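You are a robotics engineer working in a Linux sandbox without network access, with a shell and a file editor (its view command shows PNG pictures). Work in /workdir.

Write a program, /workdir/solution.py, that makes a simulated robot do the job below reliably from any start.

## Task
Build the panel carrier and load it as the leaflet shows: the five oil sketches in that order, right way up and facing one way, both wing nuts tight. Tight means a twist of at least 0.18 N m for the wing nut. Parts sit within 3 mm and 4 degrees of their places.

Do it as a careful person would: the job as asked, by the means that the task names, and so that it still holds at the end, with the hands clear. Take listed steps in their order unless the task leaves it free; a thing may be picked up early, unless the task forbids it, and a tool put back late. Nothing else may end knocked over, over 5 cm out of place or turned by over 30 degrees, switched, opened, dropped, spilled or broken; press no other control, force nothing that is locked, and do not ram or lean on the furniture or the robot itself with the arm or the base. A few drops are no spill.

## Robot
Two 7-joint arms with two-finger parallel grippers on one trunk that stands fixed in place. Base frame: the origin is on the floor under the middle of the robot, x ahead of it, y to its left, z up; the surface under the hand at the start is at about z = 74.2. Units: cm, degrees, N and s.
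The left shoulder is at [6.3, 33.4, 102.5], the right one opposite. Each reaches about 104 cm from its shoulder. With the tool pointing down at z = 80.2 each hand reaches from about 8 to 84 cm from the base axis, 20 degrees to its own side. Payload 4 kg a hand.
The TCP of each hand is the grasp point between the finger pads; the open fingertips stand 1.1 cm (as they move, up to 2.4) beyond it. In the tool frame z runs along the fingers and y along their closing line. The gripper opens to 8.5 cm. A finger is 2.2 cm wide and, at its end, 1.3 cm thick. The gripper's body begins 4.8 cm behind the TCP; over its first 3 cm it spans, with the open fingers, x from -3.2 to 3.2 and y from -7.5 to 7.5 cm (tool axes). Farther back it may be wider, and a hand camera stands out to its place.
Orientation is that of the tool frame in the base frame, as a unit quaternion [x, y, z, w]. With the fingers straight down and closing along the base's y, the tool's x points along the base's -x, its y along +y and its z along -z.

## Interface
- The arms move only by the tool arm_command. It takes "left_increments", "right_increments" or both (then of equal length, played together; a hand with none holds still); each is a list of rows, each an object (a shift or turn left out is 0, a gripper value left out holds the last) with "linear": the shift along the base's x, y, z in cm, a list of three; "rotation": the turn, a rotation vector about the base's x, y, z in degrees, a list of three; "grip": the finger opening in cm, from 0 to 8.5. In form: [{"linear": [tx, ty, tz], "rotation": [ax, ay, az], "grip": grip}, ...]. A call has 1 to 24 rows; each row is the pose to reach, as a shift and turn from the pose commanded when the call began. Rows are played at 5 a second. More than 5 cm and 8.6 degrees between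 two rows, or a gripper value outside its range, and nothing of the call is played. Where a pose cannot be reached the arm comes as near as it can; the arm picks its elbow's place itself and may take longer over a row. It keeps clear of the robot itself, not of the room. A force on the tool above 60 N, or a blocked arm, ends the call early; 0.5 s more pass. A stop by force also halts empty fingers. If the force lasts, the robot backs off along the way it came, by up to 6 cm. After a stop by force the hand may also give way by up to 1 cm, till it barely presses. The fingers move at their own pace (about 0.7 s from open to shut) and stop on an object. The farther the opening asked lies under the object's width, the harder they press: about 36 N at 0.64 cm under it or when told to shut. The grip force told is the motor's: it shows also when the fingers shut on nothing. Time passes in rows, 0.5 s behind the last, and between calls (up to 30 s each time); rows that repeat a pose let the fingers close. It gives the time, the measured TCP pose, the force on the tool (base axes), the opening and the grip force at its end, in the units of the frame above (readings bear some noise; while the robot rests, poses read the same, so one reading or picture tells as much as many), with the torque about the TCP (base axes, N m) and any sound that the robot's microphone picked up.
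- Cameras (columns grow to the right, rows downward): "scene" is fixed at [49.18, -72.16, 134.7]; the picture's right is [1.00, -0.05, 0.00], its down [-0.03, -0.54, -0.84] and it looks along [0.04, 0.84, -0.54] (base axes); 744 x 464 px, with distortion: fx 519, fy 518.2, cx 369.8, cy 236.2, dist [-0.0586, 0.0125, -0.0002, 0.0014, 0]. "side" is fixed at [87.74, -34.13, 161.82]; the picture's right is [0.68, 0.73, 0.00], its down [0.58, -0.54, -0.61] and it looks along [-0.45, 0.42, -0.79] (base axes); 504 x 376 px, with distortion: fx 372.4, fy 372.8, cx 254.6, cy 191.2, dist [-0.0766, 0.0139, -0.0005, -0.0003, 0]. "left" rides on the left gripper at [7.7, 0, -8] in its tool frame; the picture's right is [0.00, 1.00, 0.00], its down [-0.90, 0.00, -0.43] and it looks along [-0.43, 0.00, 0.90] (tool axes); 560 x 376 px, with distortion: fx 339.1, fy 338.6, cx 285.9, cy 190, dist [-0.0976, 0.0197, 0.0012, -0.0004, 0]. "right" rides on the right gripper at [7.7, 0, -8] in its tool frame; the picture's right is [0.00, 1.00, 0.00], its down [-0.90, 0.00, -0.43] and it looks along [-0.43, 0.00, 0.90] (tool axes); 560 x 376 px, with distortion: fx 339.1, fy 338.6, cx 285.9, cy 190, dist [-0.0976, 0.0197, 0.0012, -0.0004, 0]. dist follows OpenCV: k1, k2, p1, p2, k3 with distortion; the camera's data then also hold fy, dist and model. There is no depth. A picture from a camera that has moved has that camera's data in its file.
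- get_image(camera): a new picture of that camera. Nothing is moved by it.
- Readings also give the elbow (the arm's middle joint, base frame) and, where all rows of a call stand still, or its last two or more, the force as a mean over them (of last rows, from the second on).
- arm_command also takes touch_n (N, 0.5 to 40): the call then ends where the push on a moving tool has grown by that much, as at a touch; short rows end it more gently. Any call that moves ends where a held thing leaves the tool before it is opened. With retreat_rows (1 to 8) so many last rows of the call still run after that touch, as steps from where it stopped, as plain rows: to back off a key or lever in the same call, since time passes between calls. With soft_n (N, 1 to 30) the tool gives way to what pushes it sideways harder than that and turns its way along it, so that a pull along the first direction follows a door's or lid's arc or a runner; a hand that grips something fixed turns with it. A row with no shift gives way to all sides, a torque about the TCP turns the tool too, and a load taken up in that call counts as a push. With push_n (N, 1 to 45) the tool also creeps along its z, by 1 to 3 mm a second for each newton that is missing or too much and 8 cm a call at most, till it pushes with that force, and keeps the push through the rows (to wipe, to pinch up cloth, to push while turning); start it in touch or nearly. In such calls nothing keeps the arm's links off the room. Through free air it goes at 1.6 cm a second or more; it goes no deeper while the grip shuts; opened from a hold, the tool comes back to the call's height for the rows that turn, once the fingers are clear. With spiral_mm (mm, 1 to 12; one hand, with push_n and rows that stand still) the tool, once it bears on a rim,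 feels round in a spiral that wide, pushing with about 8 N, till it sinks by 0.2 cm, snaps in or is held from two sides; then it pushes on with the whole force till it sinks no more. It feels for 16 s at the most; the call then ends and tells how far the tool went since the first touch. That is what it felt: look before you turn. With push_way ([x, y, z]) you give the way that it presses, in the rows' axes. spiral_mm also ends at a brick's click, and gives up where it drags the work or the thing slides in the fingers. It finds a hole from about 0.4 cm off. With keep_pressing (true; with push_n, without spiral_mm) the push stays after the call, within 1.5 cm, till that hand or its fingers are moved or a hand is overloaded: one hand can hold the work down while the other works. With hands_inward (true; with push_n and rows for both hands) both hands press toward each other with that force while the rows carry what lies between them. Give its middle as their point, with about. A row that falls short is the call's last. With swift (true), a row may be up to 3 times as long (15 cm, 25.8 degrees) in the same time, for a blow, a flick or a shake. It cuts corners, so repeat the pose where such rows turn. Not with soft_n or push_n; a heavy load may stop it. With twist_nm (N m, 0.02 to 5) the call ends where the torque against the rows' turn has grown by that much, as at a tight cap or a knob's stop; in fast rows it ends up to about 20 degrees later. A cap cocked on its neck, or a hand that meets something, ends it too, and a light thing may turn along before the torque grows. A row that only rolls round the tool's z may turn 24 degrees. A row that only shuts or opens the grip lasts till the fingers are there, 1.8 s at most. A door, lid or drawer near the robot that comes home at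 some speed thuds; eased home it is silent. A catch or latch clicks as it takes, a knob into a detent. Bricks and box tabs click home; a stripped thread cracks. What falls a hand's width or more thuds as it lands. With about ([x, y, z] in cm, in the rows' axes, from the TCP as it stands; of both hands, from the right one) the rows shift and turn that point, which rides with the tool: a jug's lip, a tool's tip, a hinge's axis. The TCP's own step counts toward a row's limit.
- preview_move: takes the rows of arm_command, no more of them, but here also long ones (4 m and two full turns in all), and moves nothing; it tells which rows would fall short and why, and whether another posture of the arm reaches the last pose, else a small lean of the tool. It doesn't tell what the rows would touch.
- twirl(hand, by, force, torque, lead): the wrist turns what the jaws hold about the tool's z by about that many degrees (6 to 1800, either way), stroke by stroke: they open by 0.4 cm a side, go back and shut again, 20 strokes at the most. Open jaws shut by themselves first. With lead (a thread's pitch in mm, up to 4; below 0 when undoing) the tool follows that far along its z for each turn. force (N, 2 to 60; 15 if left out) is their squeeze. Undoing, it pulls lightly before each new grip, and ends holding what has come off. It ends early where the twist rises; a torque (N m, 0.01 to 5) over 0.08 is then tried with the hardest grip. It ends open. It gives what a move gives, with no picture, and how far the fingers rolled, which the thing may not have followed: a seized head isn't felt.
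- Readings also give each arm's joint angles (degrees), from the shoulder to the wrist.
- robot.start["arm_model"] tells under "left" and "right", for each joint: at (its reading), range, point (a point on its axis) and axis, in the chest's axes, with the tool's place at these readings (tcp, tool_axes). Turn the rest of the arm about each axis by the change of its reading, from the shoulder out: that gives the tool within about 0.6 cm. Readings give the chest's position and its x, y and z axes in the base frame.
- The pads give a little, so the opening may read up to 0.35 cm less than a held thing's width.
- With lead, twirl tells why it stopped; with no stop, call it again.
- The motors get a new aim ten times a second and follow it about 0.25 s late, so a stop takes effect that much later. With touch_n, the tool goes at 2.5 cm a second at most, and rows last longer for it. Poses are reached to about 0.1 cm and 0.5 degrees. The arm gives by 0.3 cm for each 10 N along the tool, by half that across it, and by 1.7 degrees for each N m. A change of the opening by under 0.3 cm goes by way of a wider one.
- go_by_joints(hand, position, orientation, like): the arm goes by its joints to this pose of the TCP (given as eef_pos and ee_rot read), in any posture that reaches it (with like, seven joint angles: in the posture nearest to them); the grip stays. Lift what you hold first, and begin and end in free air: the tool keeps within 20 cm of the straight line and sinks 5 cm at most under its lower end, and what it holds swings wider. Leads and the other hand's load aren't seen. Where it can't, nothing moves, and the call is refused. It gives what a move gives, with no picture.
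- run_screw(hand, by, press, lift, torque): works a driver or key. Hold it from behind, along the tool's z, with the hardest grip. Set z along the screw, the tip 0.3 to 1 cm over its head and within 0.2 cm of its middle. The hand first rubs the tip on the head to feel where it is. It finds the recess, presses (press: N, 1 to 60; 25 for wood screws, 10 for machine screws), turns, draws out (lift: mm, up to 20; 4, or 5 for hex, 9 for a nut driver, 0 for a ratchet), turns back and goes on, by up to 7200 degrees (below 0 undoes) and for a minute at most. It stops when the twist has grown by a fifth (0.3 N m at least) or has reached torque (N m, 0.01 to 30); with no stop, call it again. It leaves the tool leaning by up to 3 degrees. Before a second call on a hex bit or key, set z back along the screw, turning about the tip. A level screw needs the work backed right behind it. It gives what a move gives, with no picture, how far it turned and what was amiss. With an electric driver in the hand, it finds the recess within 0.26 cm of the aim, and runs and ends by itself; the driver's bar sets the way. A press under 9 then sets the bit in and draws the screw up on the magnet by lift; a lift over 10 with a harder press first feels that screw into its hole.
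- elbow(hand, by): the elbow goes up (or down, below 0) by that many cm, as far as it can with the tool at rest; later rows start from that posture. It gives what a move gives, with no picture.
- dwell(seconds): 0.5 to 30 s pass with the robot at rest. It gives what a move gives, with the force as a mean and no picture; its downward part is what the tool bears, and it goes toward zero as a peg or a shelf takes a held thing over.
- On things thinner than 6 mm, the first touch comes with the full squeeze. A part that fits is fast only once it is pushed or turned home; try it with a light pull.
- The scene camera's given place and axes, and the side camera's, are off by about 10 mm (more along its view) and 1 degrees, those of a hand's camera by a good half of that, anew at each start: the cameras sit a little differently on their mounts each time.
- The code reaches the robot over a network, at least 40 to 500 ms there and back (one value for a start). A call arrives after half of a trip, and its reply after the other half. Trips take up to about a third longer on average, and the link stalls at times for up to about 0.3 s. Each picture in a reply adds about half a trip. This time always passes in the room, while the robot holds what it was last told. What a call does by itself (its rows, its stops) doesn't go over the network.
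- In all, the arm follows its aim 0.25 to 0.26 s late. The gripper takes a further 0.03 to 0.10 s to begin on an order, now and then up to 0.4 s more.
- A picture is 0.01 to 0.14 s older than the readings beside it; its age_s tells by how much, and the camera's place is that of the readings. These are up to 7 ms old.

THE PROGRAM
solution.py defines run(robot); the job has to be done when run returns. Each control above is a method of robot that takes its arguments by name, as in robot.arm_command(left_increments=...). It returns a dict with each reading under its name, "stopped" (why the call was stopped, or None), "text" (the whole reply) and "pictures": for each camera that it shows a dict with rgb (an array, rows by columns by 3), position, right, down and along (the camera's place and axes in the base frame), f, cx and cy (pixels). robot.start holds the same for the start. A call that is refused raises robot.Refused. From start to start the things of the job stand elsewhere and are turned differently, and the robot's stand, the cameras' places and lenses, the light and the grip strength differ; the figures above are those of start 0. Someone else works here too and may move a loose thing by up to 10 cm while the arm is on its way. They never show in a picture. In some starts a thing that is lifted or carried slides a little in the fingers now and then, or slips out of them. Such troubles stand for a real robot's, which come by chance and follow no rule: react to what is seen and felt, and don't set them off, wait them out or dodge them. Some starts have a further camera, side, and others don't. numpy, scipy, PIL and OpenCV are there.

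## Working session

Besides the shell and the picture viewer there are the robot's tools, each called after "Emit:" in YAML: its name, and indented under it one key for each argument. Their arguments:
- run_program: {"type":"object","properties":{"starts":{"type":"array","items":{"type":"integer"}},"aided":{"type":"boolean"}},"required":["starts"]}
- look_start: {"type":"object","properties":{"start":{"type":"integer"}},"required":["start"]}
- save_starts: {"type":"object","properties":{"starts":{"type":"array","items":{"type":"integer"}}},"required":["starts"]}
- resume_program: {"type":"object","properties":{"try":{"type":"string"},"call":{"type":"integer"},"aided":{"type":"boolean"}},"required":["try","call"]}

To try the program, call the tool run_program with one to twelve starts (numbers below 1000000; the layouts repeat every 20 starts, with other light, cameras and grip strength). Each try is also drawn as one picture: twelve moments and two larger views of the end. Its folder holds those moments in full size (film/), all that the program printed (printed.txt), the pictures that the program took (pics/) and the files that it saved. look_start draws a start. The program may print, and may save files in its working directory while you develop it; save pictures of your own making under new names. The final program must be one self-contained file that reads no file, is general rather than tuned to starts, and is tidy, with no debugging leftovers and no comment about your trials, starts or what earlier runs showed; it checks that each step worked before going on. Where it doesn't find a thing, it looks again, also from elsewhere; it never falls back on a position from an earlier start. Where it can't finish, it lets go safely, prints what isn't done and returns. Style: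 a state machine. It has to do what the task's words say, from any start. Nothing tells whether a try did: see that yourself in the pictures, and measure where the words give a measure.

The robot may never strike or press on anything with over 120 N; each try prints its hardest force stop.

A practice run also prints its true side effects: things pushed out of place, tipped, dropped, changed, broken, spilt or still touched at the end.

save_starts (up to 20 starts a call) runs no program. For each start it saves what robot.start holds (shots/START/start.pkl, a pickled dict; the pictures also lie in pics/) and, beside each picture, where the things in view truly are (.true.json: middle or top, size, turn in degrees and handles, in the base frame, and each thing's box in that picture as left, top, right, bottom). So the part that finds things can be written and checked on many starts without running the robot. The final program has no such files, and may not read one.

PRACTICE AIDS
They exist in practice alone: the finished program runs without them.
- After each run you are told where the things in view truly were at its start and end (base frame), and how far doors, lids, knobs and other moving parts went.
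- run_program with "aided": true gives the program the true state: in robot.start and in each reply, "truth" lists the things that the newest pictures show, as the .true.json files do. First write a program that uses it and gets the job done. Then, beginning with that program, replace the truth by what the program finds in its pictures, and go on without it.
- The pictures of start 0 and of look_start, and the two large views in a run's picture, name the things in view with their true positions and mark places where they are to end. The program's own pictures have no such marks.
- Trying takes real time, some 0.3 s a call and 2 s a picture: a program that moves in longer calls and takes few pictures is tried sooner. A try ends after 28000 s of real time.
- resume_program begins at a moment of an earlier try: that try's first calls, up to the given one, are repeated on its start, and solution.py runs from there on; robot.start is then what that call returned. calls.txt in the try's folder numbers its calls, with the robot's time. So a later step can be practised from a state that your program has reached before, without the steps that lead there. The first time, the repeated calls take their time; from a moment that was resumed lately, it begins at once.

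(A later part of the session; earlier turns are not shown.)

```bash
cd /workdir; cat src/d_hand.py src/e_scene.py
```

```text
# ---------------------------------------------------------------- moving a hand

DOWN = pose(turn=(0, 180, 0))
ROWS_PER_CALL = 20
FELL_SHORT = 'fell short'
EASY_REACH, FULL_REACH, LEAST_REACH = 69.0, 73.0, 27.0


def pointing_down(position, yaw, pitch=0.0):
    """A tool pose with the fingers down. At yaw 0 the camera is on the -x side; pitch -25 aims it straight down."""
    return upright(position, yaw) @ pose(turn=(0, -pitch, 0)) @ DOWN


def lean_and_yaw(tool):
    """Splits a tool's orientation into a yaw about the vertical and the lean (a rotation vector) that follows it."""
    axis = np.cross(-UP, tool[:3, 2])
    lean = unit(axis) * math.degrees(math.atan2(np.linalg.norm(axis), -tool[2, 2]))
    return lean, yaw_of(pose(turn=-lean) @ tool @ DOWN)


class Hand:
    """One arm with its gripper and camera."""

    def __init__(self, robot, name):
        self.robot, self.name = robot, name
        self.side = 1 if name == 'left' else -1
        start = robot.start
        model = start['arm_model'][name]
        chest = from_axes(start['chest position'], start['chest axes'])
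        self.shoulder = apply(chest, model['point'][1])
        self.roll_sign = -np.sign(np.dot(model['axis'][6], model['tool_axes'][2]))
        self.reading, self.bias = start, np.eye(4)
        self.easy_angles = self.angles
        self.eye = Eye(CAMERA_MOUNT)

    def read_pose(self):
        matrix = pose(self.reading[self.name + '_eef_pos'])
        matrix[:3, :3] = Rotation.from_quat(self.reading[self.name + '_ee_rot']).as_matrix()
        return matrix

    @property
    def tool(self):
        """The tool's pose as read, less the small bias that the last picture's camera pose showed."""
        return self.read_pose() @ self.bias

    @property
    def opening(self):
        return self.reading[self.name + '_width']

    @property
    def force(self):
        return np.array(self.reading.get(self.name + '_mean force') or self.reading[self.name + '_ft_force'])

    @property
    def torque(self):
        return np.array(self.reading[self.name + '_wrist_torque'])

    @property
    def angles(self):
        return list(self.reading[self.name + '_joint angles'])

    @property
    def wrist(self):
        """About the present twist, told by the last joint and so not limited to one turn."""
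        return 180 + self.roll_sign * self.angles[6]

    def stretch(self, tool):
        """The distance from the shoulder to the wrist at a tool pose."""
        return float(np.linalg.norm(apply(tool, (0, 0, -WRIST_BACK)) - self.shoulder))

    def bearing(self, position):
        return math.degrees(math.atan2(position[1] - self.shoulder[1], position[0] - self.shoulder[0]))

    def twist(self, tool):
        """The tool's yaw from the arm's bearing, 0 to 360: the wrist's range ends near both of these."""
        return (lean_and_yaw(tool)[1] - self.bearing(tool[:3, 3])) % 360

    def within_reach(self, tool):
        """The pose, leaned outward as far as the arm needs to reach it easily."""
        axis = unit(np.cross(tool[:3, 3] - self.shoulder, UP))
        for lean in range(0, 61):
            leaned = pose(tool[:3, 3], lean * axis) @ pose(-tool[:3, 3]) @ tool
            if self.stretch(leaned) <= EASY_REACH:
                break
        return leaned

    def path(self, target, step, turn_step):
        """Poses from the present one to the target; the wrist turns the way that its range allows."""
        twist = self.wrist + wrap(self.twist(self.tool) - self.wrist)
        here, there = self.tool[:3, 3], target[:3, 3]
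        (lean, yaw), (new_lean, new_yaw) = lean_and_yaw(self.tool), lean_and_yaw(target)
        turn = wrap(new_yaw - yaw)
        if abs(turn) > 12 or distance(self.tool, target) > 5:
            turn = self.twist(target) + self.bearing(there) - twist - self.bearing(here)
        count = max(1, math.ceil(np.linalg.norm(there - here) / step),
                    math.ceil(math.hypot(turn, np.linalg.norm(new_lean - lean)) / turn_step))
        return [pose(here + share * (there - here), lean + share * (new_lean - lean))
                @ pointing_down((0, 0, 0), yaw + share * turn) for share in np.arange(1, count + 1) / count]

    def play(self, poses, grip=None, **options):
        """One call through these poses. Returns why it was stopped, or None."""
        tool = self.tool
        rows = [{'linear': (p[:3, 3] - tool[:3, 3]).tolist(), 'rotation': turn_of(p @ inverse(tool)).tolist()}
                for p in poses]
        if grip is not None:
            for row in rows:
                row['grip'] = min(float(grip), 8.5)
        self.reading = self.robot.arm_command(**{self.name + '_increments': rows}, **options)
        stopped = self.reading['stopped']
        miss = inverse(poses[-1]) @ self.tool
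        if not stopped and (np.linalg.norm(miss[:3, 3]) > 0.8 or np.linalg.norm(turn_of(miss)) > 3):
            stopped = FELL_SHORT
        return stopped

    def move(self, target, grip=None, step=3.5, turn_step=8.0, rest=1, **options):
        """Goes straight to a pose. Returns why it was stopped, or None."""
        poses = self.path(target, step, turn_step)
        calls = math.ceil(len(poses) / ROWS_PER_CALL)
        for k in range(calls):
            part = poses[k * len(poses) // calls:(k + 1) * len(poses) // calls]
            stopped = self.play(part + part[-1:] * (rest if k == calls - 1 else 0), grip, **options)
            if stopped:
                return stopped
        return None

    def shift(self, by, **options):
        return self.move(pose(by) @ self.tool, **options)

    def roll(self, by, step, **options):
        """Turns the downward tool about the vertical, counterclockwise from above for by > 0."""
        count = math.ceil(abs(by) / step)
        return self.play([self.tool @ upright((0, 0, 0), -by * (k + 1) / count) for k in range(count)], **options)

    def unwind(self, limit):
        """Goes back to an easy posture, a little higher, if one of the arm's rolling joints has wound past the limit."""
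        if max(abs(angle) for angle in self.angles[:5:2]) > limit:
            tool = self.within_reach(lifted(self.tool, 6))
            self.reading = self.robot.go_by_joints(
                hand=self.name, position=tool[:3, 3].tolist(), like=self.easy_angles[:6] + self.angles[6:],
                orientation=Rotation.from_matrix(tool[:3, :3]).as_quat().tolist())

    def set_grip(self, opening):
        return self.play([self.tool] * 2, opening)

    def view(self):
        picture = self.robot.get_image(camera=self.name)['pictures'][self.name]
        view = View(picture, self.eye, self.opening)
        bias = inverse(self.read_pose()) @ view.tool
        if np.linalg.norm(bias[:3, 3]) < 0.2 and np.linalg.norm(turn_of(bias)) < 0.5:
            self.bias = bias
        return view

    def viewpoint(self, target, yaw, pitch, span):
        """The tool pose from which the camera has the target a little above the picture's middle, at that distance."""
        camera = pointing_down((0, 0, 0), yaw, pitch) @ self.eye.mount
        return pointing_down(np.asarray(target) - apply(camera, span * unit((0, -0.1, 1))), yaw, pitch)


# ---------------------------------------------------------------- what stands where

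TABLE = ((18, -58), (84, 55))
# How far a guess may be off, along and about a thing's own axes.
ON_TABLE = (0.5, 0.5, 0.01, 0.02, 0.02, 5)
IN_STAND = (0.5, 0.5, 0.01, 1.0, 0.02, 5)
IN_CARRIER = (0.3, 0.3, 0.2, 0.3, 0.3, 2)
LEAST_SUPPORT = 0.4


class Look:
    """How a kind of thing is searched for: by a template of some cue at a level over its foot."""

    def __init__(self, cue, level, template, radius, yaws, least_score, foot=0.0, freedom=ON_TABLE):
        self.cue, self.level, self.template, self.radius, self.yaws = cue, level, template, radius, yaws
        self.least_score, self.foot, self.freedom = least_score, foot, freedom


LOOKS = {
    'base': Look('wood', 1.5, footprint(BASE, 1.0, 1.5), 14.5, (0, 180), 0.55),
    'board': Look('wood', BOARD_TOP, footprint(BOARD, 10.8, 1.0), 7.2, (0, 360), 0.55),
    'handle': Look('wood', BAR_TOP, footprint(HANDLE, 1.0, 1.0), 12.0, (0, 180), 0.5),
    'nut': Look('yellow', 1.3, footprint(NUT, 0.97, 1.2), 3.8, (0, 180), 0.45),
    'leaflet': Look('paper', 0.0, lower_edge, 24.5, (-135, -45), 0.6),
    **{colour: Look(colour, SKETCH_TOP, top_edge, 10.0, (0, 360), 0.5, SLOT_Z, IN_STAND) for colour in HUES},
}


def best_views(views, shape, place, count=6):
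    points = apply(place, shape.points[::7])
    merit = [view.unblocked(points).mean() / np.linalg.norm(view.camera()[:3, 3] - place[:3, 3]) ** 0.5
             for view in views]
    return [views[k] for k in np.argsort(merit)[::-1][:count] if merit[k] > 0.02]


def gap_between(shape, place, other):
    """About how far a shape at a place is from another thing."""
    relative = inverse(other.pose) @ place
    reach = np.linalg.norm(shape.corners, axis=1).max() + np.linalg.norm(other.shape.corners, axis=1).max()
    if np.linalg.norm(relative[:3, 3]) > reach + 5:
        return 5.0
    return min(other.shape.clearance(apply(relative, shape.points)).min(),
               shape.clearance(apply(inverse(relative), other.shape.points)).min())


class Scene:
    """The things of the job. The carrier is the base with all that has been fitted to it."""

    def __init__(self, table_z):
        self.table_z, self.outline = table_z, None
        self.base, self.handle = Thing('base', BASE, np.eye(4)), Thing('handle', HANDLE)
        self.leaflet = Thing('leaflet', LEAFLET)
        self.boards = [Thing('board', BOARD) for _ in range(2)]
        self.nuts = [Thing('nut', NUT) for _ in range(2)]
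        self.sketches = {colour: Thing(colour, SKETCH) for colour in HUES}
        self.stand, self.table = Thing('stand', STAND), Thing('table', None, np.eye(4))
        self.sought = [*self.boards, self.handle, self.leaflet, *self.sketches.values(), *self.nuts]
        self.things = [self.base, self.stand, *self.sought]
        self.carrier, self.order, self.slots = [self.base], None, {}

    def loose(self):
        return [thing for thing in self.sought if thing not in self.carrier]

    def parts_of(self, host):
        return self.carrier if host is self.base else [host]

    def others(self, *left_out):
        return [thing for thing in self.things if thing.pose is not None and thing not in left_out]

    def carrier_parts(self):
        return [Thing(part.name, part.shape, inverse(self.base.pose) @ part.pose) for part in self.carrier]

    def move_carrier(self, place):
        change = place @ inverse(self.base.pose)
        for part in self.carrier:
            part.pose = change @ part.pose

    def room(self, shape, place, *left_out):
        return min(gap_between(shape, place, thing) for thing in self.others(*left_out))

    def facing(self, sketch, place, views):
        """Above 0 if the views show that a sketch at that place has its paint in front (-y), below 0 if behind."""
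        votes = []
        for view in views:
            camera = unit(apply(inverse(place), view.camera()[:3, 3]) - SKETCH_TOP * UP)
            if abs(camera[1]) > 0.12:
                side = np.sign(camera[1])
                face = apply(place, [(x, 0.22 * side, z) for x in range(-6, 7) for z in range(3, 10)])
                rgb = sample(view.balanced(), view.project(face)[None])
                votes += list(side * (bare(rgb) - paint(rgb, sketch.name))[0, view.unblocked(face, self.others(sketch))])
        return sum(votes) / (len(votes) + 20)

    def level(self, place, foot=0.0):
        return upright((*place[:2, 3], self.table_z + foot), yaw_of(place))

    def fit_stray(self, thing, guess, views):
        shape = thing.shape
        freedom = [0.2 + shape.radius / 20] * 3 + [3 + 25 / shape.radius] * 3
        return fit_edges(alone(shape), guess, views, freedom, self.others(thing), pivot=shape.middle)

    def fit_loose(self, thing, guess, views):
        look, top = LOOKS[thing.name], thing.shape.high * UP
        fit = fit_edges(alone(thing.shape), self.level(guess, look.foot), views, look.freedom, self.others(thing), 14,
                        top, thing.colour)
        return Fit(self.level(fit.pose @ pose(top), look.foot), fit.support, fit.cross_support)

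    def fit_carrier(self, guess, views, *left_out):
        return fit_edges(self.carrier_parts(), self.level(guess), views, ON_TABLE, self.others(*self.carrier, *left_out))

    def guesses(self, thing, views, region):
        """The likely places of a loose thing in a region, with their scores, best first."""
        look = LOOKS[thing.name]
        z = self.table_z + look.foot + look.level
        found = [(score, self.level(place, look.foot))
                 for score, place in candidates(views, look.cue, z, look.template, look.radius, look.yaws, region)]
        return [(score, place) for score, place in found if score > look.least_score and not self.taken(thing, place)]

    def search(self, thing, views, guesses):
        """The pose, near one of the guesses, that the views bear out best, or None."""
        if thing.colour and guesses:
            guesses = [(guesses[0][0], guesses[0][1] @ pose((along, 0, 0))) for along in (0, -1.3, 1.3)]
        found = []
        for score, place in guesses:
            fit = self.fit_loose(thing, place, best_views(views, thing.shape, place))
            if fit.support > LEAST_SUPPORT:
                found.append((score + fit.support, fit.pose))
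            if len(found) == 3:
                break
        if not found:
            return None
        place = max(found, key=lambda entry: entry[0])[1]
        if thing.colour and self.facing(thing, place, views) < 0:
            return place @ HALF_TURN
        return place

    def search_carrier(self, views, region=TABLE, *left_out):
        """Looks for the carrier by its base and by the tops of its boards. Returns whether it was found."""
        fits = []
        for shape, name in ((BASE, 'base'), (BOARD, 'board')):
            look, parts = LOOKS[name], [part for part in self.carrier_parts() if part.shape is shape]
            if not parts:
                continue
            z = self.table_z + parts[0].pose[2, 3] + look.level
            for _, place in candidates(views, look.cue, z, look.template, look.radius, look.yaws, region, count=3):
                for turn in (np.eye(4), HALF_TURN):
                    guess = self.level(place @ inverse(parts[0].pose) @ turn)
                    fit = self.fit_carrier(guess, best_views(views, BASE, guess), *left_out)
                    if fit.support > LEAST_SUPPORT + 0.1:
                        turned = abs(yaw_of(inverse(self.base.pose) @ fit.pose))
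                        fits.append((fit.support - 0.03 * turned / 180, fit.pose))
        if fits:
            self.move_carrier(max(fits, key=lambda entry: entry[0])[1])
        return bool(fits)

    def search_loose(self, things, views, region=TABLE):
        """Finds some loose things anew. Returns those that were not found; they keep their last pose."""
        last = {thing: (thing.pose, thing.astray) for thing in things}
        # The sketches hide one another, so all are placed roughly before any is fitted.
        for thing in things:
            thing.pose, thing.astray = None, False
        rough = {sketch: self.guesses(sketch, views, region) for sketch in things if sketch.colour}
        for sketch, guesses in rough.items():
            sketch.pose = guesses[0][1] if guesses else None
        self.place_stand()
        for thing in things:
            thing.pose = self.search(thing, views, rough[thing] if thing.colour else self.guesses(thing, views, region))
        self.place_stand()
        unseen = [thing for thing in things if thing.pose is None]
        for thing in unseen:
            thing.pose, thing.astray = last[thing]
        return unseen

    def hunt(self, thing, views, region, standing=None):
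        """Finds a thing however it lies; standing: a place where it seems to stand. Returns whether it was found."""
        clues, shape, foot = Clues(self, thing, views), thing.shape, LOOKS[thing.name].foot
        fits = [self.fit_stray(thing, guess, best_views(views, shape, place))
                for place in clues.likely_poses(region)[:4] for guess in look_alikes(shape, place)]
        places = [right_way_up(shape, fit.pose) for fit in fits if not thing.colour]
        places = [place for place in places if tilt_of(place) < 30 and abs(place[2, 3] - self.table_z) < 1.5][:2]
        stands = [self.fit_loose(thing, place, best_views(views, shape, place))
                  for place in places + ([] if standing is None else [standing])]
        fits = [fit for fit in fits + stands if fit.support > LEAST_SUPPORT]
        merits = [clues.merit_of(fit.pose) for fit in fits]
        self.note('hunt', thing.name, *[(round(m, 2), round(f.support, 2), f in stands, tilt_of(f.pose)) for m, f in zip(merits, fits)])
        if not fits or (standing is None and max(merits) < 0.15):
            return False
        best = max(zip(fits, merits), key=lambda entry: entry[0].support + entry[1] / max(0.3, *merits)
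                   + 0.25 * (entry[0] in stands))[0]
        thing.pose, thing.astray = right_way_up(shape, best.pose), best not in stands
        if thing.colour and self.facing(thing, thing.pose, views) < 0:
            thing.pose = thing.pose @ HALF_TURN
        return True

    def place_stand(self):
        """The stand lies under its sketches: in their middle while it is full, and after that it moves with them."""
        inside = [sketch for sketch in self.others(*self.carrier) if sketch.colour and not sketch.astray]
        if len(inside) == len(self.sketches):
            middle = np.median([sketch.pose[:2, 3] for sketch in inside], 0)
            self.stand.pose = upright((*middle, self.table_z), yaw_of(inside[0].pose))
            self.slots = {sketch: apply(inverse(self.stand.pose), sketch.pose[:3, 3]) for sketch in inside}
        elif inside and self.slots:
            yaw = yaw_of(self.stand.pose) + wrap(yaw_of(inside[0].pose) - yaw_of(self.stand.pose), 180)
            self.stand.pose = upright(inside[0].pose[:3, 3], yaw) @ pose(-self.slots[inside[0]])

    def taken(self, thing, place):
        """Whether the thing at that place would lie inside another one."""
        core = apply(place, (thing.shape.solids[0] + thing.shape.solids[0].mean(0)) / 2)
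        core = np.vstack([core, core.mean(0)])
        return any(other.shape.clearance(apply(inverse(other.pose), core)).min() < 0
                   for other in self.others(thing, self.stand))
```

```bash
cd /workdir; cat src/e_stray.py src/f_plan.py
```

```text
# ---------------------------------------------------------------- things that have fallen

class Terrain:
    """The height of all things but some, on a level grid."""

    def __init__(self, scene, *left_out):
        self.plan = Plan(scene.outline[:, :2].min(0) - 15, scene.outline[:, :2].max(0) + 15, 0.7)
        solids = [solid for thing in scene.others(*left_out) for solid in thing.shape.at(thing.pose)]
        self.tops = np.maximum(relief(solids, self.plan.xy, 0.4)[1], scene.table_z - 5)
        table = relief([np.vstack([scene.outline, scene.outline - UP])], self.plan.xy, 0)[1]
        self.inset = ndimage.distance_transform_edt(np.isfinite(table)) * self.plan.step

    def blocked(self, solids, origin):
        """For each cell, whether the solids would meet anything if they were shifted level from the origin to there."""
        solids = [solid - np.multiply(origin, (1, 1, 0)) for solid in solids]
        reach = self.plan.step * math.ceil(np.abs(np.vstack(solids)[:, :2]).max() / self.plan.step + 1)
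        low = relief(solids, Plan((-reach, -reach), (reach + 0.1, reach + 0.1), self.plan.step).xy, 0.4)[0][::-1, ::-1]
        near = low < self.tops.max() + 1
        return ndimage.grey_dilation(self.tops, footprint=near, structure=-np.where(near, low, 0), mode='nearest') > -0.3

    def depth(self, blocked):
        """How far each cell lies inside a blocked area."""
        return ndimage.distance_transform_edt(blocked) * self.plan.step


class Clues:
    """Where some views show a missing thing's stuff that no other thing accounts for (1), and where they lack it (-1)."""

    def __init__(self, scene, thing, views):
        self.shape, self.views, self.table_z = thing.shape, views, scene.table_z
        self.images = [self._image(scene, thing, view) for view in views]
        terrain = Terrain(scene, thing)
        self.plan, self.ground = terrain.plan, np.maximum(ndimage.grey_dilation(terrain.tops, 3), scene.table_z)

    @staticmethod
    def _image(scene, thing, view):
        def clear_of(things):
            return ~view.cover([solid for other in things for solid in other.shape.at(other.pose)])

        rgb, others = view.balanced(), scene.others(thing)
        open_table, colour = clear_of(others), 'yellow' if thing.shape is NUT else thing.colour
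        stuff = timber(rgb) * open_table
        if colour:
            alike = [other for other in others
                     if other is scene.leaflet or colour == ('yellow' if other.shape is NUT else other.colour)]
            stuff = np.maximum(0.7 * stuff, paint(rgb, colour) * clear_of(alike))
        if thing.shape is HANDLE:
            dark = np.clip((85 - rgb.max(2)) / 15, 0, 1) * np.clip((18 - np.ptp(rgb, axis=2)) / 6, 0, 1)
            stuff = np.maximum(stuff, dark * view.cover([scene.outline]))
        worth = (stuff - (1 - stuff) * open_table) * ~view.finger_mask()
        return cv2.GaussianBlur(worth.astype(np.float32), (0, 0), 1.0)

    def merit(self, turns, middles):
        """How much of the clues the shape covers in each of many poses, less a toll for hanging in the air."""
        patches, normals = self.shape.patches
        points = np.einsum('nij,kj->nki', turns, patches - self.shape.middle) + middles[:, None]
        total = 0
        for image, view in zip(self.images, self.views):
            way = view.camera()[:3, 3] - middles
            span = np.linalg.norm(way, axis=1, keepdims=True)
            sizes = np.abs(np.einsum('nij,ni->nj', turns, way / span) @ normals.T) * (35 / span) ** 2
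            total = total + (sizes * sample(image, view.project(points))).sum(1)
        gap = (points[..., 2] - self.ground[self.plan.index(points)]).min(1)
        return 2 * total / len(self.views) - 0.1 * np.maximum(gap - 0.1 * self.shape.radius, 0)

    def merit_of(self, place):
        return float(self.merit(place[None, :3, :3], apply(place, [self.shape.middle]))[0])

    def likely_poses(self, region, count=8000):
        """The distinct poses in a region that cover the clues best: many are drawn, and the good ones improved."""
        shape, random = self.shape, np.random.default_rng(0)
        plan = Plan(*region, 0.6)
        grid = np.array([plan.points(self.table_z + height) for height in np.arange(0.3, 17, 0.8)])
        worth = np.array([sum(sample(image, view.project(layer)) for image, view in zip(self.images, self.views))
                          for layer in grid]).ravel()
        odds = np.maximum(worth - 0.4 * worth.max(), 0).astype(float) ** 2
        if worth.max() < 0.5:
            return []
        middles = grid.reshape(-1, 3)[random.choice(len(odds), count, p=odds / odds.sum())]
        middles += 0.15 * shape.radius * random.normal(size=middles.shape)
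        middles[:count // 4, 2] = self.table_z
        square = Rotation.create_group('O')[random.integers(24, size=count // 2)]
        level = Rotation.from_rotvec(random.uniform(0, 2 * np.pi, (count // 2, 1)) * UP) * square
        turns = np.vstack([level.as_matrix(), Rotation.random(count // 2, random_state=0).as_matrix()])

        def merit_over_table():
            middles[:, 2] = np.maximum(middles[:, 2], self.table_z - (turns[:, 2] @ (shape.corners - shape.middle).T).min(1))
            return self.merit(turns, middles)

        merits = merit_over_table()
        for kept, scale in zip((160, 100, 80, 50, 40, 40, 25, 20, 20, 20), np.geomspace(0.3, 0.015, 10)):
            each = 4000 // kept
            parents = np.repeat(np.argsort(-merits)[:kept], each)
            noise = scale * random.normal(size=(len(parents), 6)) * (random.random((len(parents), 6)) < 0.6)
            noise[::each] = 0
            turns = Rotation.from_rotvec(noise[:, :3]).as_matrix() @ turns[parents]
            middles = middles[parents] + 0.7 * shape.radius * noise[:, 3:]
            merits = merit_over_table()
            best = merits.reshape(kept, each).argmax(1) + each * np.arange(kept)
            turns, middles, merits = turns[best], middles[best], merits[best]
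        found = []
        for k in np.argsort(-merits):
            place = from_axes(middles[k], turns[k].T) @ pose(-shape.middle)
            points = apply(place, shape.patches[0])
            if all(shape.clearance(apply(inverse(other), points)).max() > 0.06 * shape.radius for other in found):
                found.append(place)
        return found


def look_alikes(shape, place):
    """The poses that give nearly the same outline: a board is almost square, and its grooves hardly show."""
    if shape is not BOARD:
        return [place]
    return [place @ turned(turned(np.eye(4), shape.middle, (0, quarter, 0)), shape.middle, (0, 0, half))
            for quarter in (0, 90) for half in (0, 180)]


def right_way_up(shape, place):
    """Either end of a board may be its top."""
    return place @ turned(np.eye(4), shape.middle, (0, 180, 0)) if shape is BOARD and place[2, 2] < 0 else place


# ---------------------------------------------------------------- choosing a hand and a grasp

STROKE_START, LIFT = 280.0, 8.0


class Grip:
    """One way to hold a kind of part, over its centre of mass.

    width: between the pads; opening: to come down with; tips: the fingers' least height over the part's foot;
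    middle: the height at which the pads bear; pitches, yaws: turns of the hand about its closing line and about
    the vertical, the best pitch first; looks: level shifts of the tool, in its own axes, that show the seat well.
    """

    def __init__(self, width, opening, tips, middle, pitches=(0,), yaws=(0, 180), looks=((-4, 0), (0, 0))):
        self.width, self.opening, self.tips, self.middle = width, opening, tips, middle
        self.pitches, self.yaws, self.looks = pitches, yaws, looks
        self.hand_shape = Shape(hand_solids(opening), spacing=0.7)

    def grasps(self):
        """Tool poses in the part's frame, each with a cost."""
        for pitch, yaw in itertools.product(self.pitches, self.yaws):
            tool = pointing_down(self.middle * UP, yaw, pitch)
            beyond = (self.middle - self.tips - 1.1 * abs(tool[2, 0])) / -tool[2, 2]
            yield tool @ pose((beyond - fingertip(self.width)) * UP), abs(pitch - self.pitches[0]) / 5


# The first grip of each kind is the one for fitting; the others only serve to fetch a part from an awkward place.
GRIPS = {
    BOARD: [Grip(2.4, 4.2, 7.4, 9.1, (0, 15, -10), looks=((-7, 0), (0, 0))),
            Grip(2.4, 4.2, 7.4, 9.1, (30, -25))],
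    SKETCH: [Grip(0.4, 2.2, 6.6, 8.3, (5, 15, 25, -12), looks=((-5, 4), (-2, 0)))],
    HANDLE: [Grip(0.9, 3.0, 1.9, GRIP_Z, (-15, -25, 0), looks=((-2, 4), (0, 0))),
             Grip(0.9, 3.0, 2.4, GRIP_Z, (20, 35, -35))],
    NUT: [Grip(0.4, 2.2, 1.15, 1.7),
          Grip(0.4, 2.2, 1.1, 1.7, (15, -15, 30, -30)),
          Grip(3.72, 5.2, 0.3, 1.58, (0, 15, -15, 30, -30, 45, -45), yaws=(90, 270))],
}


def strain(hand, tool):
    """How ill a pose suits an arm; infinite where the arm cannot take it."""
    stretch, twist = hand.stretch(tool), abs(hand.twist(tool) - 180)
    if not LEAST_REACH < stretch < FULL_REACH or twist > 162:
        return math.inf
    return max(0, stretch - 62) ** 2 / 25 + max(0, 38 - stretch) ** 2 / 25 + (twist / 130) ** 4


class Transfer:
    """Taking a part with a hand and a grasp (a pose in the part's frame) to a seat in a host's frame."""

    def __init__(self, part, hand, grip, grasp, host, seat):
        self.part, self.hand, self.grip, self.grasp, self.host, self.seat = part, hand, grip, grasp, host, seat
        self.cost, self.failures, self.full_overlap = 0.0, 0, self.overlap()

    @property
    def fitting(self):
        return self.host.shape is BASE

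    @property
    def entry(self):
        """How far over its seat the part first meets what guides it."""
        if not self.fitting:
            return STAND.high[2] - SLOT_Z if self.part.colour else 0.0
        return (HOUSING_Z + BOARD_TOP if self.part.colour else ROD_TOP) - self.seat[2, 3]

    def take(self, height=0.0):
        """The tool's pose for taking the part, raised by a height."""
        return lifted(self.part.pose @ self.grasp, height)

    def put(self, height=0.0):
        """The tool's pose with the part in its seat, raised by a height."""
        return lifted(self.host.pose @ self.seat @ self.grasp, height)

    def held_pose(self):
        return self.hand.tool @ inverse(self.grasp)

    def misfit(self):
        """The held part's pose in the frame of its seat."""
        return inverse(self.host.pose @ self.seat) @ self.held_pose()

    def pads(self):
        """The point between the pads, in the part's frame."""
        return apply(self.grasp, (0, 0, 1.0))

    def slid(self, drop, angle):
        """The grasp after the part has slid down by a length and turned between the pads, about its y axis."""
        return pose(self.pads() + drop * UP, (0, -angle, 0)) @ pose(-self.pads()) @ self.grasp

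    def leading_end(self):
        """The end of the part (1 or -1 along its x) that lies under the camera."""
        return np.sign(apply(self.grasp, CAMERA_MOUNT[:3, 3])[0])

    def overlap(self):
        """How far the fingers reach down over the part's top."""
        tips = apply(self.grasp, [(x, 0, fingertip(self.grip.width)) for x in (-1.1, 1.1)])
        return self.part.shape.high[2] - tips[:, 2].min()

    def put_strain(self):
        cost = strain(self.hand, self.put(self.entry + 0.8))
        if self.fitting and self.part.shape is NUT:
            cost += abs(self.hand.twist(self.put()) - STROKE_START) / 10
        return cost

    def cramp(self, scene, tool, *left_out):
        """How little room the open hand has on its way down to a pose; infinite where it has none."""
        room = min(scene.room(self.grip.hand_shape, lifted(tool, height), self.part, *left_out)
                   for height in (0, 3, 6, 10))
        return 30 * max(0.0, 1.0 - room) if room > 0.2 else math.inf


def plan(scene, hands, part, host, seats, grips):
    """The easiest transfer of a part to one of the seats, or None."""
    options = []
    for hand, grip in itertools.product(hands, grips):
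        for grasp, cost in grip.grasps():
            best = min((Transfer(part, hand, grip, grasp, host, seat) for seat in seats), key=Transfer.put_strain)
            best.cost = cost + best.put_strain() + max(strain(hand, best.take(height)) for height in (0, LIFT))
            if best.cost < math.inf:
                best.cost += best.cramp(scene, best.take()) + best.cramp(scene, best.put(), *scene.parts_of(host))
            if best.cost < math.inf:
                options.append(best)
    return min(options, key=lambda option: option.cost, default=None)


def next_parts(scene):
    """The parts of the leaflet's first step that is not done."""
    steps = [scene.boards, *([scene.sketches[colour]] for colour in scene.order), [scene.handle], scene.nuts]
    return next(filter(None, ([part for part in step if part not in scene.carrier] for step in steps)), [])


def free_seats(scene, part):
    """The places in the carrier that are open to a part, each as a list of poses that are equally right."""
    if part.shape is BOARD:
        seats = [[upright((side * (ROD_X + BORE_Y), 0, HOUSING_Z), side * 90)] for side in (-1, 1)]
    elif part.shape is NUT:
        seats = [[upright((side * ROD_X, 0, NUT_SEAT_Z), yaw) for yaw in range(0, 360, 10)] for side in (-1, 1)]
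    elif part.shape is HANDLE:
        seats = [[upright((0, 0, HOUSING_Z + BOARD_TOP), yaw) for yaw in (0, 180)]]
    else:
        seats = [[pose((0, (2 - scene.order.index(part.colour)) * GROOVE_PITCH, DECK_Z))]]
    filled = [other.pose for other in scene.carrier if other.shape is part.shape]
    return [poses for poses in seats if all(distance(scene.base.pose @ poses[0], place) > 1 for place in filled)]


def plan_fitting(scene, hands, parts):
    """The transfer of one of these like parts into the carrier that leaves the other one easy too, or None."""
    pairings = [[plan(scene, hands, part, scene.base, seats, GRIPS[part.shape][:1]) for part, seats in zip(parts, order)]
                for order in itertools.permutations(free_seats(scene, parts[0]))]
    best = min(pairings, key=lambda pairing: sum(option.cost if option else 1000 for option in pairing))
    return min(filter(None, best), key=lambda option: option.cost, default=None)


def free_spots(scene, part):
    """Upright poses on the table with room round the part, the nearest first. They lie among the other things."""
    x, y = np.array([thing.pose[:2, 3] for thing in scene.others(scene.leaflet)]).T
    spots = [upright((a, b, scene.table_z), 0) for a in np.arange(x.min(), x.max() + 1, 3.0)
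             for b in np.arange(y.min(), y.max() + 8, 3.0)]
    for spot in sorted(spots, key=lambda spot: distance(spot, part.pose)):
        for yaw in range(0, 360 if part.shape is BOARD else 180, 45):
            if scene.room(part.shape, spot @ upright((0, 0, 0), yaw), part) > 3:
                yield spot @ upright((0, 0, 0), yaw)


def plan_relay(scene, hands, part):
    """A transfer of the part to a spot on the table from which it can be fitted, or None."""
    origin = part.pose
    if not plan(scene, hands, part, scene.table, [origin], GRIPS[part.shape]):
        return None
    for spot in itertools.islice(free_spots(scene, part), 150):
        part.pose = spot
        onward = plan_fitting(scene, hands, [part])
        part.pose = origin
        if onward and onward.cramp(scene, spot @ onward.grasp) == 0:
            relay = plan(scene, hands, part, scene.table, [spot], GRIPS[part.shape])
            if relay:
                return relay
    return None
```

```bash
cd /workdir; sed -n 1,320p src/g_job.py
```

```text
# ---------------------------------------------------------------- the job

ORDER = ('purple', 'blue', 'green', 'yellow', 'red')
# (point on the table, twist, pitch, distance) for the left hand; the right one takes the mirror image.
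SURVEY = [((54, 14), 40, -3, 47), ((44, 30), 100, -25, 44), ((46, 14), 140, 5, 32), ((50, 16), 180, -25, 45),
          ((44, 26), 220, 0, 32), ((46, 6), 260, -25, 44), ((52, 24), 320, -10, 36)]
PARKED = np.array([32.0, 55.0, 110.0])
# Sketches and the handle go in one end first; ENDS is how far their ends lie from their middle.
ENDS = {SKETCH: 7.5, HANDLE: ROD_X}
SWING = 0.26
FINGER_END = 2.1
SOCKET, SOCKET_TIPS, SOCKET_LAG = 1.2, 1.45, 21.0
TIGHT = 0.26
MOST_SETBACKS = 8


class Setback(Exception):
    """A step did not work out. thing: what has to be looked for again; again: the state to go on with at once."""

    def __init__(self, reason, thing=None, again=None):
        super().__init__(reason)
        self.thing, self.again = thing, again


class Job:
    """The state machine: each state is a method that returns the name of the next one."""

    def __init__(self, robot):
        self.robot = robot
        self.hands = [Hand(robot, name) for name in ('right', 'left')]
        self.scene = Scene(74.2)
        self.scene.order = ORDER
        self.hand, self.holder, self.transfer = self.hands[0], None, None
        self.tight, self.strokes = [], 0
        self.missing, self.setbacks, self.surveys = None, 0, 0

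    def run(self, state='survey'):
        while state:
            try:
                state = getattr(self, state)()
            except (Setback, self.robot.Refused) as trouble:
                print(f'{state}: {trouble}')
                self.note('SETBACK', state, trouble)
                self.missing = getattr(trouble, 'thing', None)
                self.setbacks += 1
                after = {'give_up': 'finish', 'finish': None}
                onward = getattr(trouble, 'again', None) or 'recover'
                state = after.get(state, onward if self.setbacks <= MOST_SETBACKS else 'give_up')

    # ------------------------------------------------------------ moving about

    @property
    def held(self):
        """The part in the hand that is in use, as a list of one or none."""
        return [self.transfer.part] if self.hand is self.holder else []

    def other(self, hand):
        return self.hands[hand is self.hands[0]]

    def use(self, hand):
        """Gets the other hand out of this one's way."""
        self.park(self.other(hand))
        self.hand = hand

    def park(self, hand):
        position = PARKED * (1, hand.side, 1)
        if np.linalg.norm(hand.tool[:3, 3] - position) > 3:
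            self.hand = hand
            self.travel(pointing_down(position, hand.bearing(position) + np.clip(hand.wrist, 90, 270)))

    def load(self):
        """The held part's solids, in the tool's frame."""
        return [apply(inverse(self.transfer.grasp), solid) for part in self.held for solid in part.shape.solids]

    def overhead(self, tool):
        """The pose over this one at which the hand and its load clear everything on the table."""
        scene, corners = self.scene, np.vstack(hand_solids(self.hand.opening) + self.load())
        tops = [apply(thing.pose, thing.shape.corners)[:, 2].max() for thing in scene.others(scene.leaflet, *self.held)]
        level = max(tops + [scene.table_z + ROD_TOP]) + (4.0 if self.held else 2.0)
        for _ in range(2):
            tool = self.hand.within_reach(lifted(tool, max(0.0, level - apply(tool, corners)[:, 2].min())))
        return tool

    def go(self, target, **options):
        self.expect_arrival(self.hand.move(target, **options))

    def expect_arrival(self, stopped):
        self.expect_held()
        if stopped:
            raise Setback(f'a move was stopped: {stopped}')

    def gripping(self):
        return -0.3 < self.transfer.hand.opening - self.transfer.grip.width < 0.2

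    def expect_held(self):
        if self.held and not self.gripping():
            self.note('LOST', self.transfer.held_pose(), self.hand.opening, self.hand.reading['stopped'])
            raise Setback(f'the {self.transfer.part.name} left the fingers', self.transfer.part)

    def rise(self):
        top = self.overhead(self.hand.tool)
        if top[2, 3] > self.hand.tool[2, 3] + 0.2:
            self.go(top, rest=0)

    def travel(self, target, grip=None):
        """Goes up, across and, feeling for anything in the way, down to a pose."""
        self.rise()
        self.hand.unwind(165 if self.held else 140)
        top = self.overhead(target)
        high_enough = top[2, 3] < target[2, 3] + 0.2
        stopped = self.hand.move(top, grip=grip, rest=2 if high_enough else 0)
        if stopped == FELL_SHORT:
            self.rise()
            self.hand.unwind(140)
            stopped = self.hand.move(top, grip=grip, rest=2)
        self.expect_arrival(stopped)
        if not high_enough:
            self.go(target, step=1.0, rest=2, touch_n=8)

    # ------------------------------------------------------------ looking

    def look_from(self, target, twist, pitch, span):
        hand = self.hand
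        self.travel(self.overhead(hand.viewpoint(target, hand.bearing(target) + twist, pitch, span)))
        return self.view()

    def view(self):
        """A picture by the hand in use, in which its load is known to hide things."""
        view = self.hand.view()
        if self.held:
            self.follow_slide(view)
        view.fingers = Solids(view.fingers.solids + self.load())
        return view

    def see_loose(self, part, views):
        fit = self.scene.fit_loose(part, part.pose, views)
        self.note('loose', part.name, inverse(part.pose) @ fit.pose, fit.support, fit.cross_support)
        if fit.support < LEAST_SUPPORT:
            raise Setback(f'the {part.name} is not where it was', part)
        part.pose = fit.pose

    def see_carrier(self, views):
        scene = self.scene
        fit = scene.fit_carrier(scene.base.pose, views, *self.held)
        self.note('carrier', inverse(scene.base.pose) @ fit.pose, fit.support, fit.cross_support)
        if fit.support < LEAST_SUPPORT - 0.08:
            raise Setback('the carrier is not where it was', scene.base)
        scene.move_carrier(fit.pose)

    def fit_held(self, view, freedom, reach, slide=np.eye(4), **options):
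        """Fits the held part, which may have moved about the point between the pads."""
        transfer = self.transfer
        pads = transfer.pads()
        guess = transfer.held_pose() @ pose(pads) @ slide @ pose(-pads)
        return fit_edges(alone(transfer.part.shape), guess, [view], freedom, reach=reach, pivot=pads, **options)

    def measure_held(self):
        """Measures where along its length the part is held."""
        transfer = self.transfer
        fit = self.fit_held(self.hand.view(), (0.1, 0.1, 0.01, 0.1, 0.05, 0.1), 9, colour=transfer.part.colour)
        change = inverse(transfer.held_pose()) @ fit.pose
        self.note('held', change, fit.support, fit.cross_support)
        transfer.grasp = pose((-change[0, 3], 0, 0)) @ transfer.grasp

    def follow_slide(self, view):
        """Sees how far the part has slid down in the fingers. A sketch shows edge on, so its slide has to be felt."""
        transfer, part = self.transfer, self.transfer.part
        if part.colour:
            return
        freedom = (0.01, 0.01, 0.3, 1.0 if part.shape is HANDLE else 0.03, 0.05, 0.03)
        deepest = transfer.overlap() - 0.3
        drops = [0.0, *np.arange(0.35, deepest, 0.35), *np.arange(-0.35, transfer.overlap() - transfer.full_overlap, -0.35)]
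        fits = [self.fit_held(view, freedom, 6, pose(-drop * UP)) for drop in drops]
        fit = max(fits, key=lambda fit: fit.support + fit.cross_support / 2 + 0.05 * (fit is fits[0]))
        drop = transfer.held_pose()[2, 3] - fit.pose[2, 3]
        self.note('slide', inverse(transfer.held_pose()) @ fit.pose, fit.support, fit.cross_support)
        if fit.support < 0.25:
            raise Setback(f'the {part.name} has moved in the fingers', again='put_back')
        transfer.grasp = inverse(fit.pose if abs(drop) > 0.2 else lifted(fit.pose, drop)) @ self.hand.tool

    # ------------------------------------------------------------ states: finding things

    def survey(self):
        """Looks over the whole table with both hands, each time from slightly different places."""
        scene, views, heights = self.scene, [], []
        offset = apply(upright((0, 0, 0), 140 * self.surveys), (5 * (self.surveys > 0), 0, 0))
        self.surveys += 1
        for hand in self.hands:
            self.use(hand)
            stops = [((x, y * hand.side, scene.table_z) + offset, 180 + hand.side * (twist - 180), pitch, span)
                     for (x, y), twist, pitch, span in SURVEY]
            stops.sort(key=lambda stop: stop[1], reverse=bool(hand.wrist > 180))
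            own = [self.look_from(*stop) for stop in stops]
            views += own
            if not hand.eye.calibrated:
                result = calibrate(hand.eye, own, scene.table_z)
                self.note('calibration', hand.name, result)
                if not result:
                    raise Setback(f'the {hand.name} camera saw too little of the table')
                heights.append(result[0])
                hand.eye.calibrated = True
        if heights:
            scene.table_z = float(np.mean(heights))
        if not scene.search_carrier(views):
            raise Setback('the base was not found')
        unseen = scene.search_loose(scene.loose(), views)
        self.note('found', *[(t.name, t.pose) for t in scene.things], 'unseen', *[t.name for t in unseen])
        needed = [thing.name for thing in unseen if thing.pose is None or thing in next_parts(scene)]
        if needed:
            raise Setback(f'not found: {", ".join(needed)}')
        self.choose_front()
        return 'choose'

    def choose_front(self):
        """Either long side of the empty carrier can be its front; takes the one that is easier to load."""
        scene = self.scene
        if any(part.colour for part in scene.carrier):
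            return
        fronts = [scene.base.pose, scene.base.pose @ HALF_TURN]
        costs = []
        for scene.base.pose in fronts:
            plans = [plan_fitting(scene, self.hands, [sketch]) for sketch in scene.sketches.values()]
            costs.append(sum(option.cost if option else 1000 for option in plans))
        scene.base.pose = fronts[np.argmin(costs)]

    def search(self):
        """Looks round the place where the missing thing was last seen."""
        scene, thing = self.scene, self.missing
        centre = np.r_[(scene.stand if thing.colour else thing).pose[:2, 3], scene.table_z + 5]
        twists = sorted((70, 140, 220, 290), reverse=bool(self.hand.wrist > 180))
        views = [self.look_from(centre, twist, -15, 38) for twist in twists]
        reach = 25 if thing.colour else 16
        region = centre[:2] - reach, centre[:2] + reach
        if thing is scene.base:
            if not scene.search_carrier(views, region, *self.held):
                raise Setback('the carrier was not found nearby', thing if self.held else None)
            return 'carry' if self.held else 'choose'
        sought = [other for other in scene.loose() if other.colour] if thing.colour else [thing]
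        unseen = scene.search_loose(sought, views, region)
        self.note('search', thing.name, thing.pose, 'unseen', *[t.name for t in unseen])
        return 'survey' if thing in unseen else 'choose'

    # ------------------------------------------------------------ states: fitting a part

    def choose(self):
        scene = self.scene
        if any(nut in scene.carrier and nut not in self.tight for nut in scene.nuts):
            return 'straddle'
        parts = next_parts(scene)
        if not parts:
            return 'finish'
        self.transfer = plan_fitting(scene, self.hands, parts) or plan_relay(scene, self.hands, parts[0])
        if not self.transfer:
            raise Setback(f'no way was found to fit the {parts[0].name}')
        self.note('transfer', self.transfer.part.name, self.transfer.hand.name, self.transfer.part.pose, self.transfer.seat, self.transfer.grasp, self.transfer.cost)
        return 'pick'

    def pick(self):
        transfer = self.transfer
        hand, part, grip = transfer.hand, transfer.part, transfer.grip
        self.use(hand)
        over = transfer.overlap() + 1.5
        before = pose(part.pose[:3, :3] @ (0, -9 if part.colour else 0, 0))
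        self.travel(hand.within_reach(before @ transfer.take(over + 7)), grip.opening)
        views = [self.view()]
        self.see_loose(part, views)
        self.note('facing', part.colour and self.scene.facing(part, part.pose, views))
        if part.colour and self.scene.facing(part, part.pose, views) < 0:
            part.pose = part.pose @ HALF_TURN
            raise Setback(f'the {part.name} faces the other way', again='choose')
        self.travel(transfer.take(over))
        views.append(self.view())
        self.see_loose(part, views[1:])
        self.see_loose(part, views)
        self.go(transfer.take(over - 0.8), rest=0)
        if hand.move(transfer.take(), step=0.5, touch_n=4):
            raise Setback(f'the fingers met something beside the {part.name}', part)
        hand.set_grip(0)
        self.note('gripped', hand.opening, hand.reading[hand.name + '_grasp_force'], inverse(transfer.take()) @ hand.tool)
        if not self.gripping():
            raise Setback(f'the fingers did not close on the {part.name}', part)
        self.holder = hand
        # The pads square the part up; only what lies in their plane is kept of the tool's error.
        error = inverse(transfer.take()) @ hand.tool
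        transfer.grasp = transfer.grasp @ pose(error[:3, 3] * (1, 0, 1), turn_of(error) * (0, 1, 0))
        self.measure_held()
        return 'lift'

    def lift(self):
        """Draws the part straight up from its place, unless something else comes up with it."""
        transfer, hand, start = self.transfer, self.hand, self.hand.tool
        caught = hand.shift(LIFT * UP, step=0.5, rest=0, touch_n=7 if transfer.part.shape is BOARD else 3)
        self.note('lifted', caught, hand.force, hand.reading[hand.name + '_grasp_force'])
        self.expect_held()
        if caught:
            hand.move(start, step=0.5, touch_n=8)
            hand.set_grip(transfer.grip.opening)
            raise Setback(f'the {transfer.part.name} is caught', transfer.part)
        return 'carry' if transfer.fitting else 'set_down'

    def carry(self):
        """Takes the part over its seat, looking at it and at the carrier from two places."""
        transfer, views = self.transfer, []
        for shift in transfer.grip.looks:
            hover = transfer.put(transfer.entry + max(2.0, transfer.overlap() + 0.4 if transfer.part.colour else 0))
            hover = pose(pointing_down((0, 0, 0), lean_and_yaw(hover)[1])[:3, :2] @ shift) @ hover
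            if views:
                self.go(hover, step=1.0, rest=2, touch_n=8)
            else:
                self.travel(self.overhead(hover))
            views.append(self.view())
            self.see_carrier(views)
        return {BOARD: 'thread_board', SKETCH: 'gauge', HANDLE: 'gauge', NUT: 'start_nut'}[transfer.part.shape]

    def gauge(self):
        """Touches a board's top or a rod with each end of the part, to learn how it has slid and turned in the fingers."""
        transfer, hand = self.transfer, self.hand
        rest_x, rest_y = (ROD_X + BORE_Y, -GROOVE_PITCH / 2) if transfer.part.colour else (ROD_X, 0)
```

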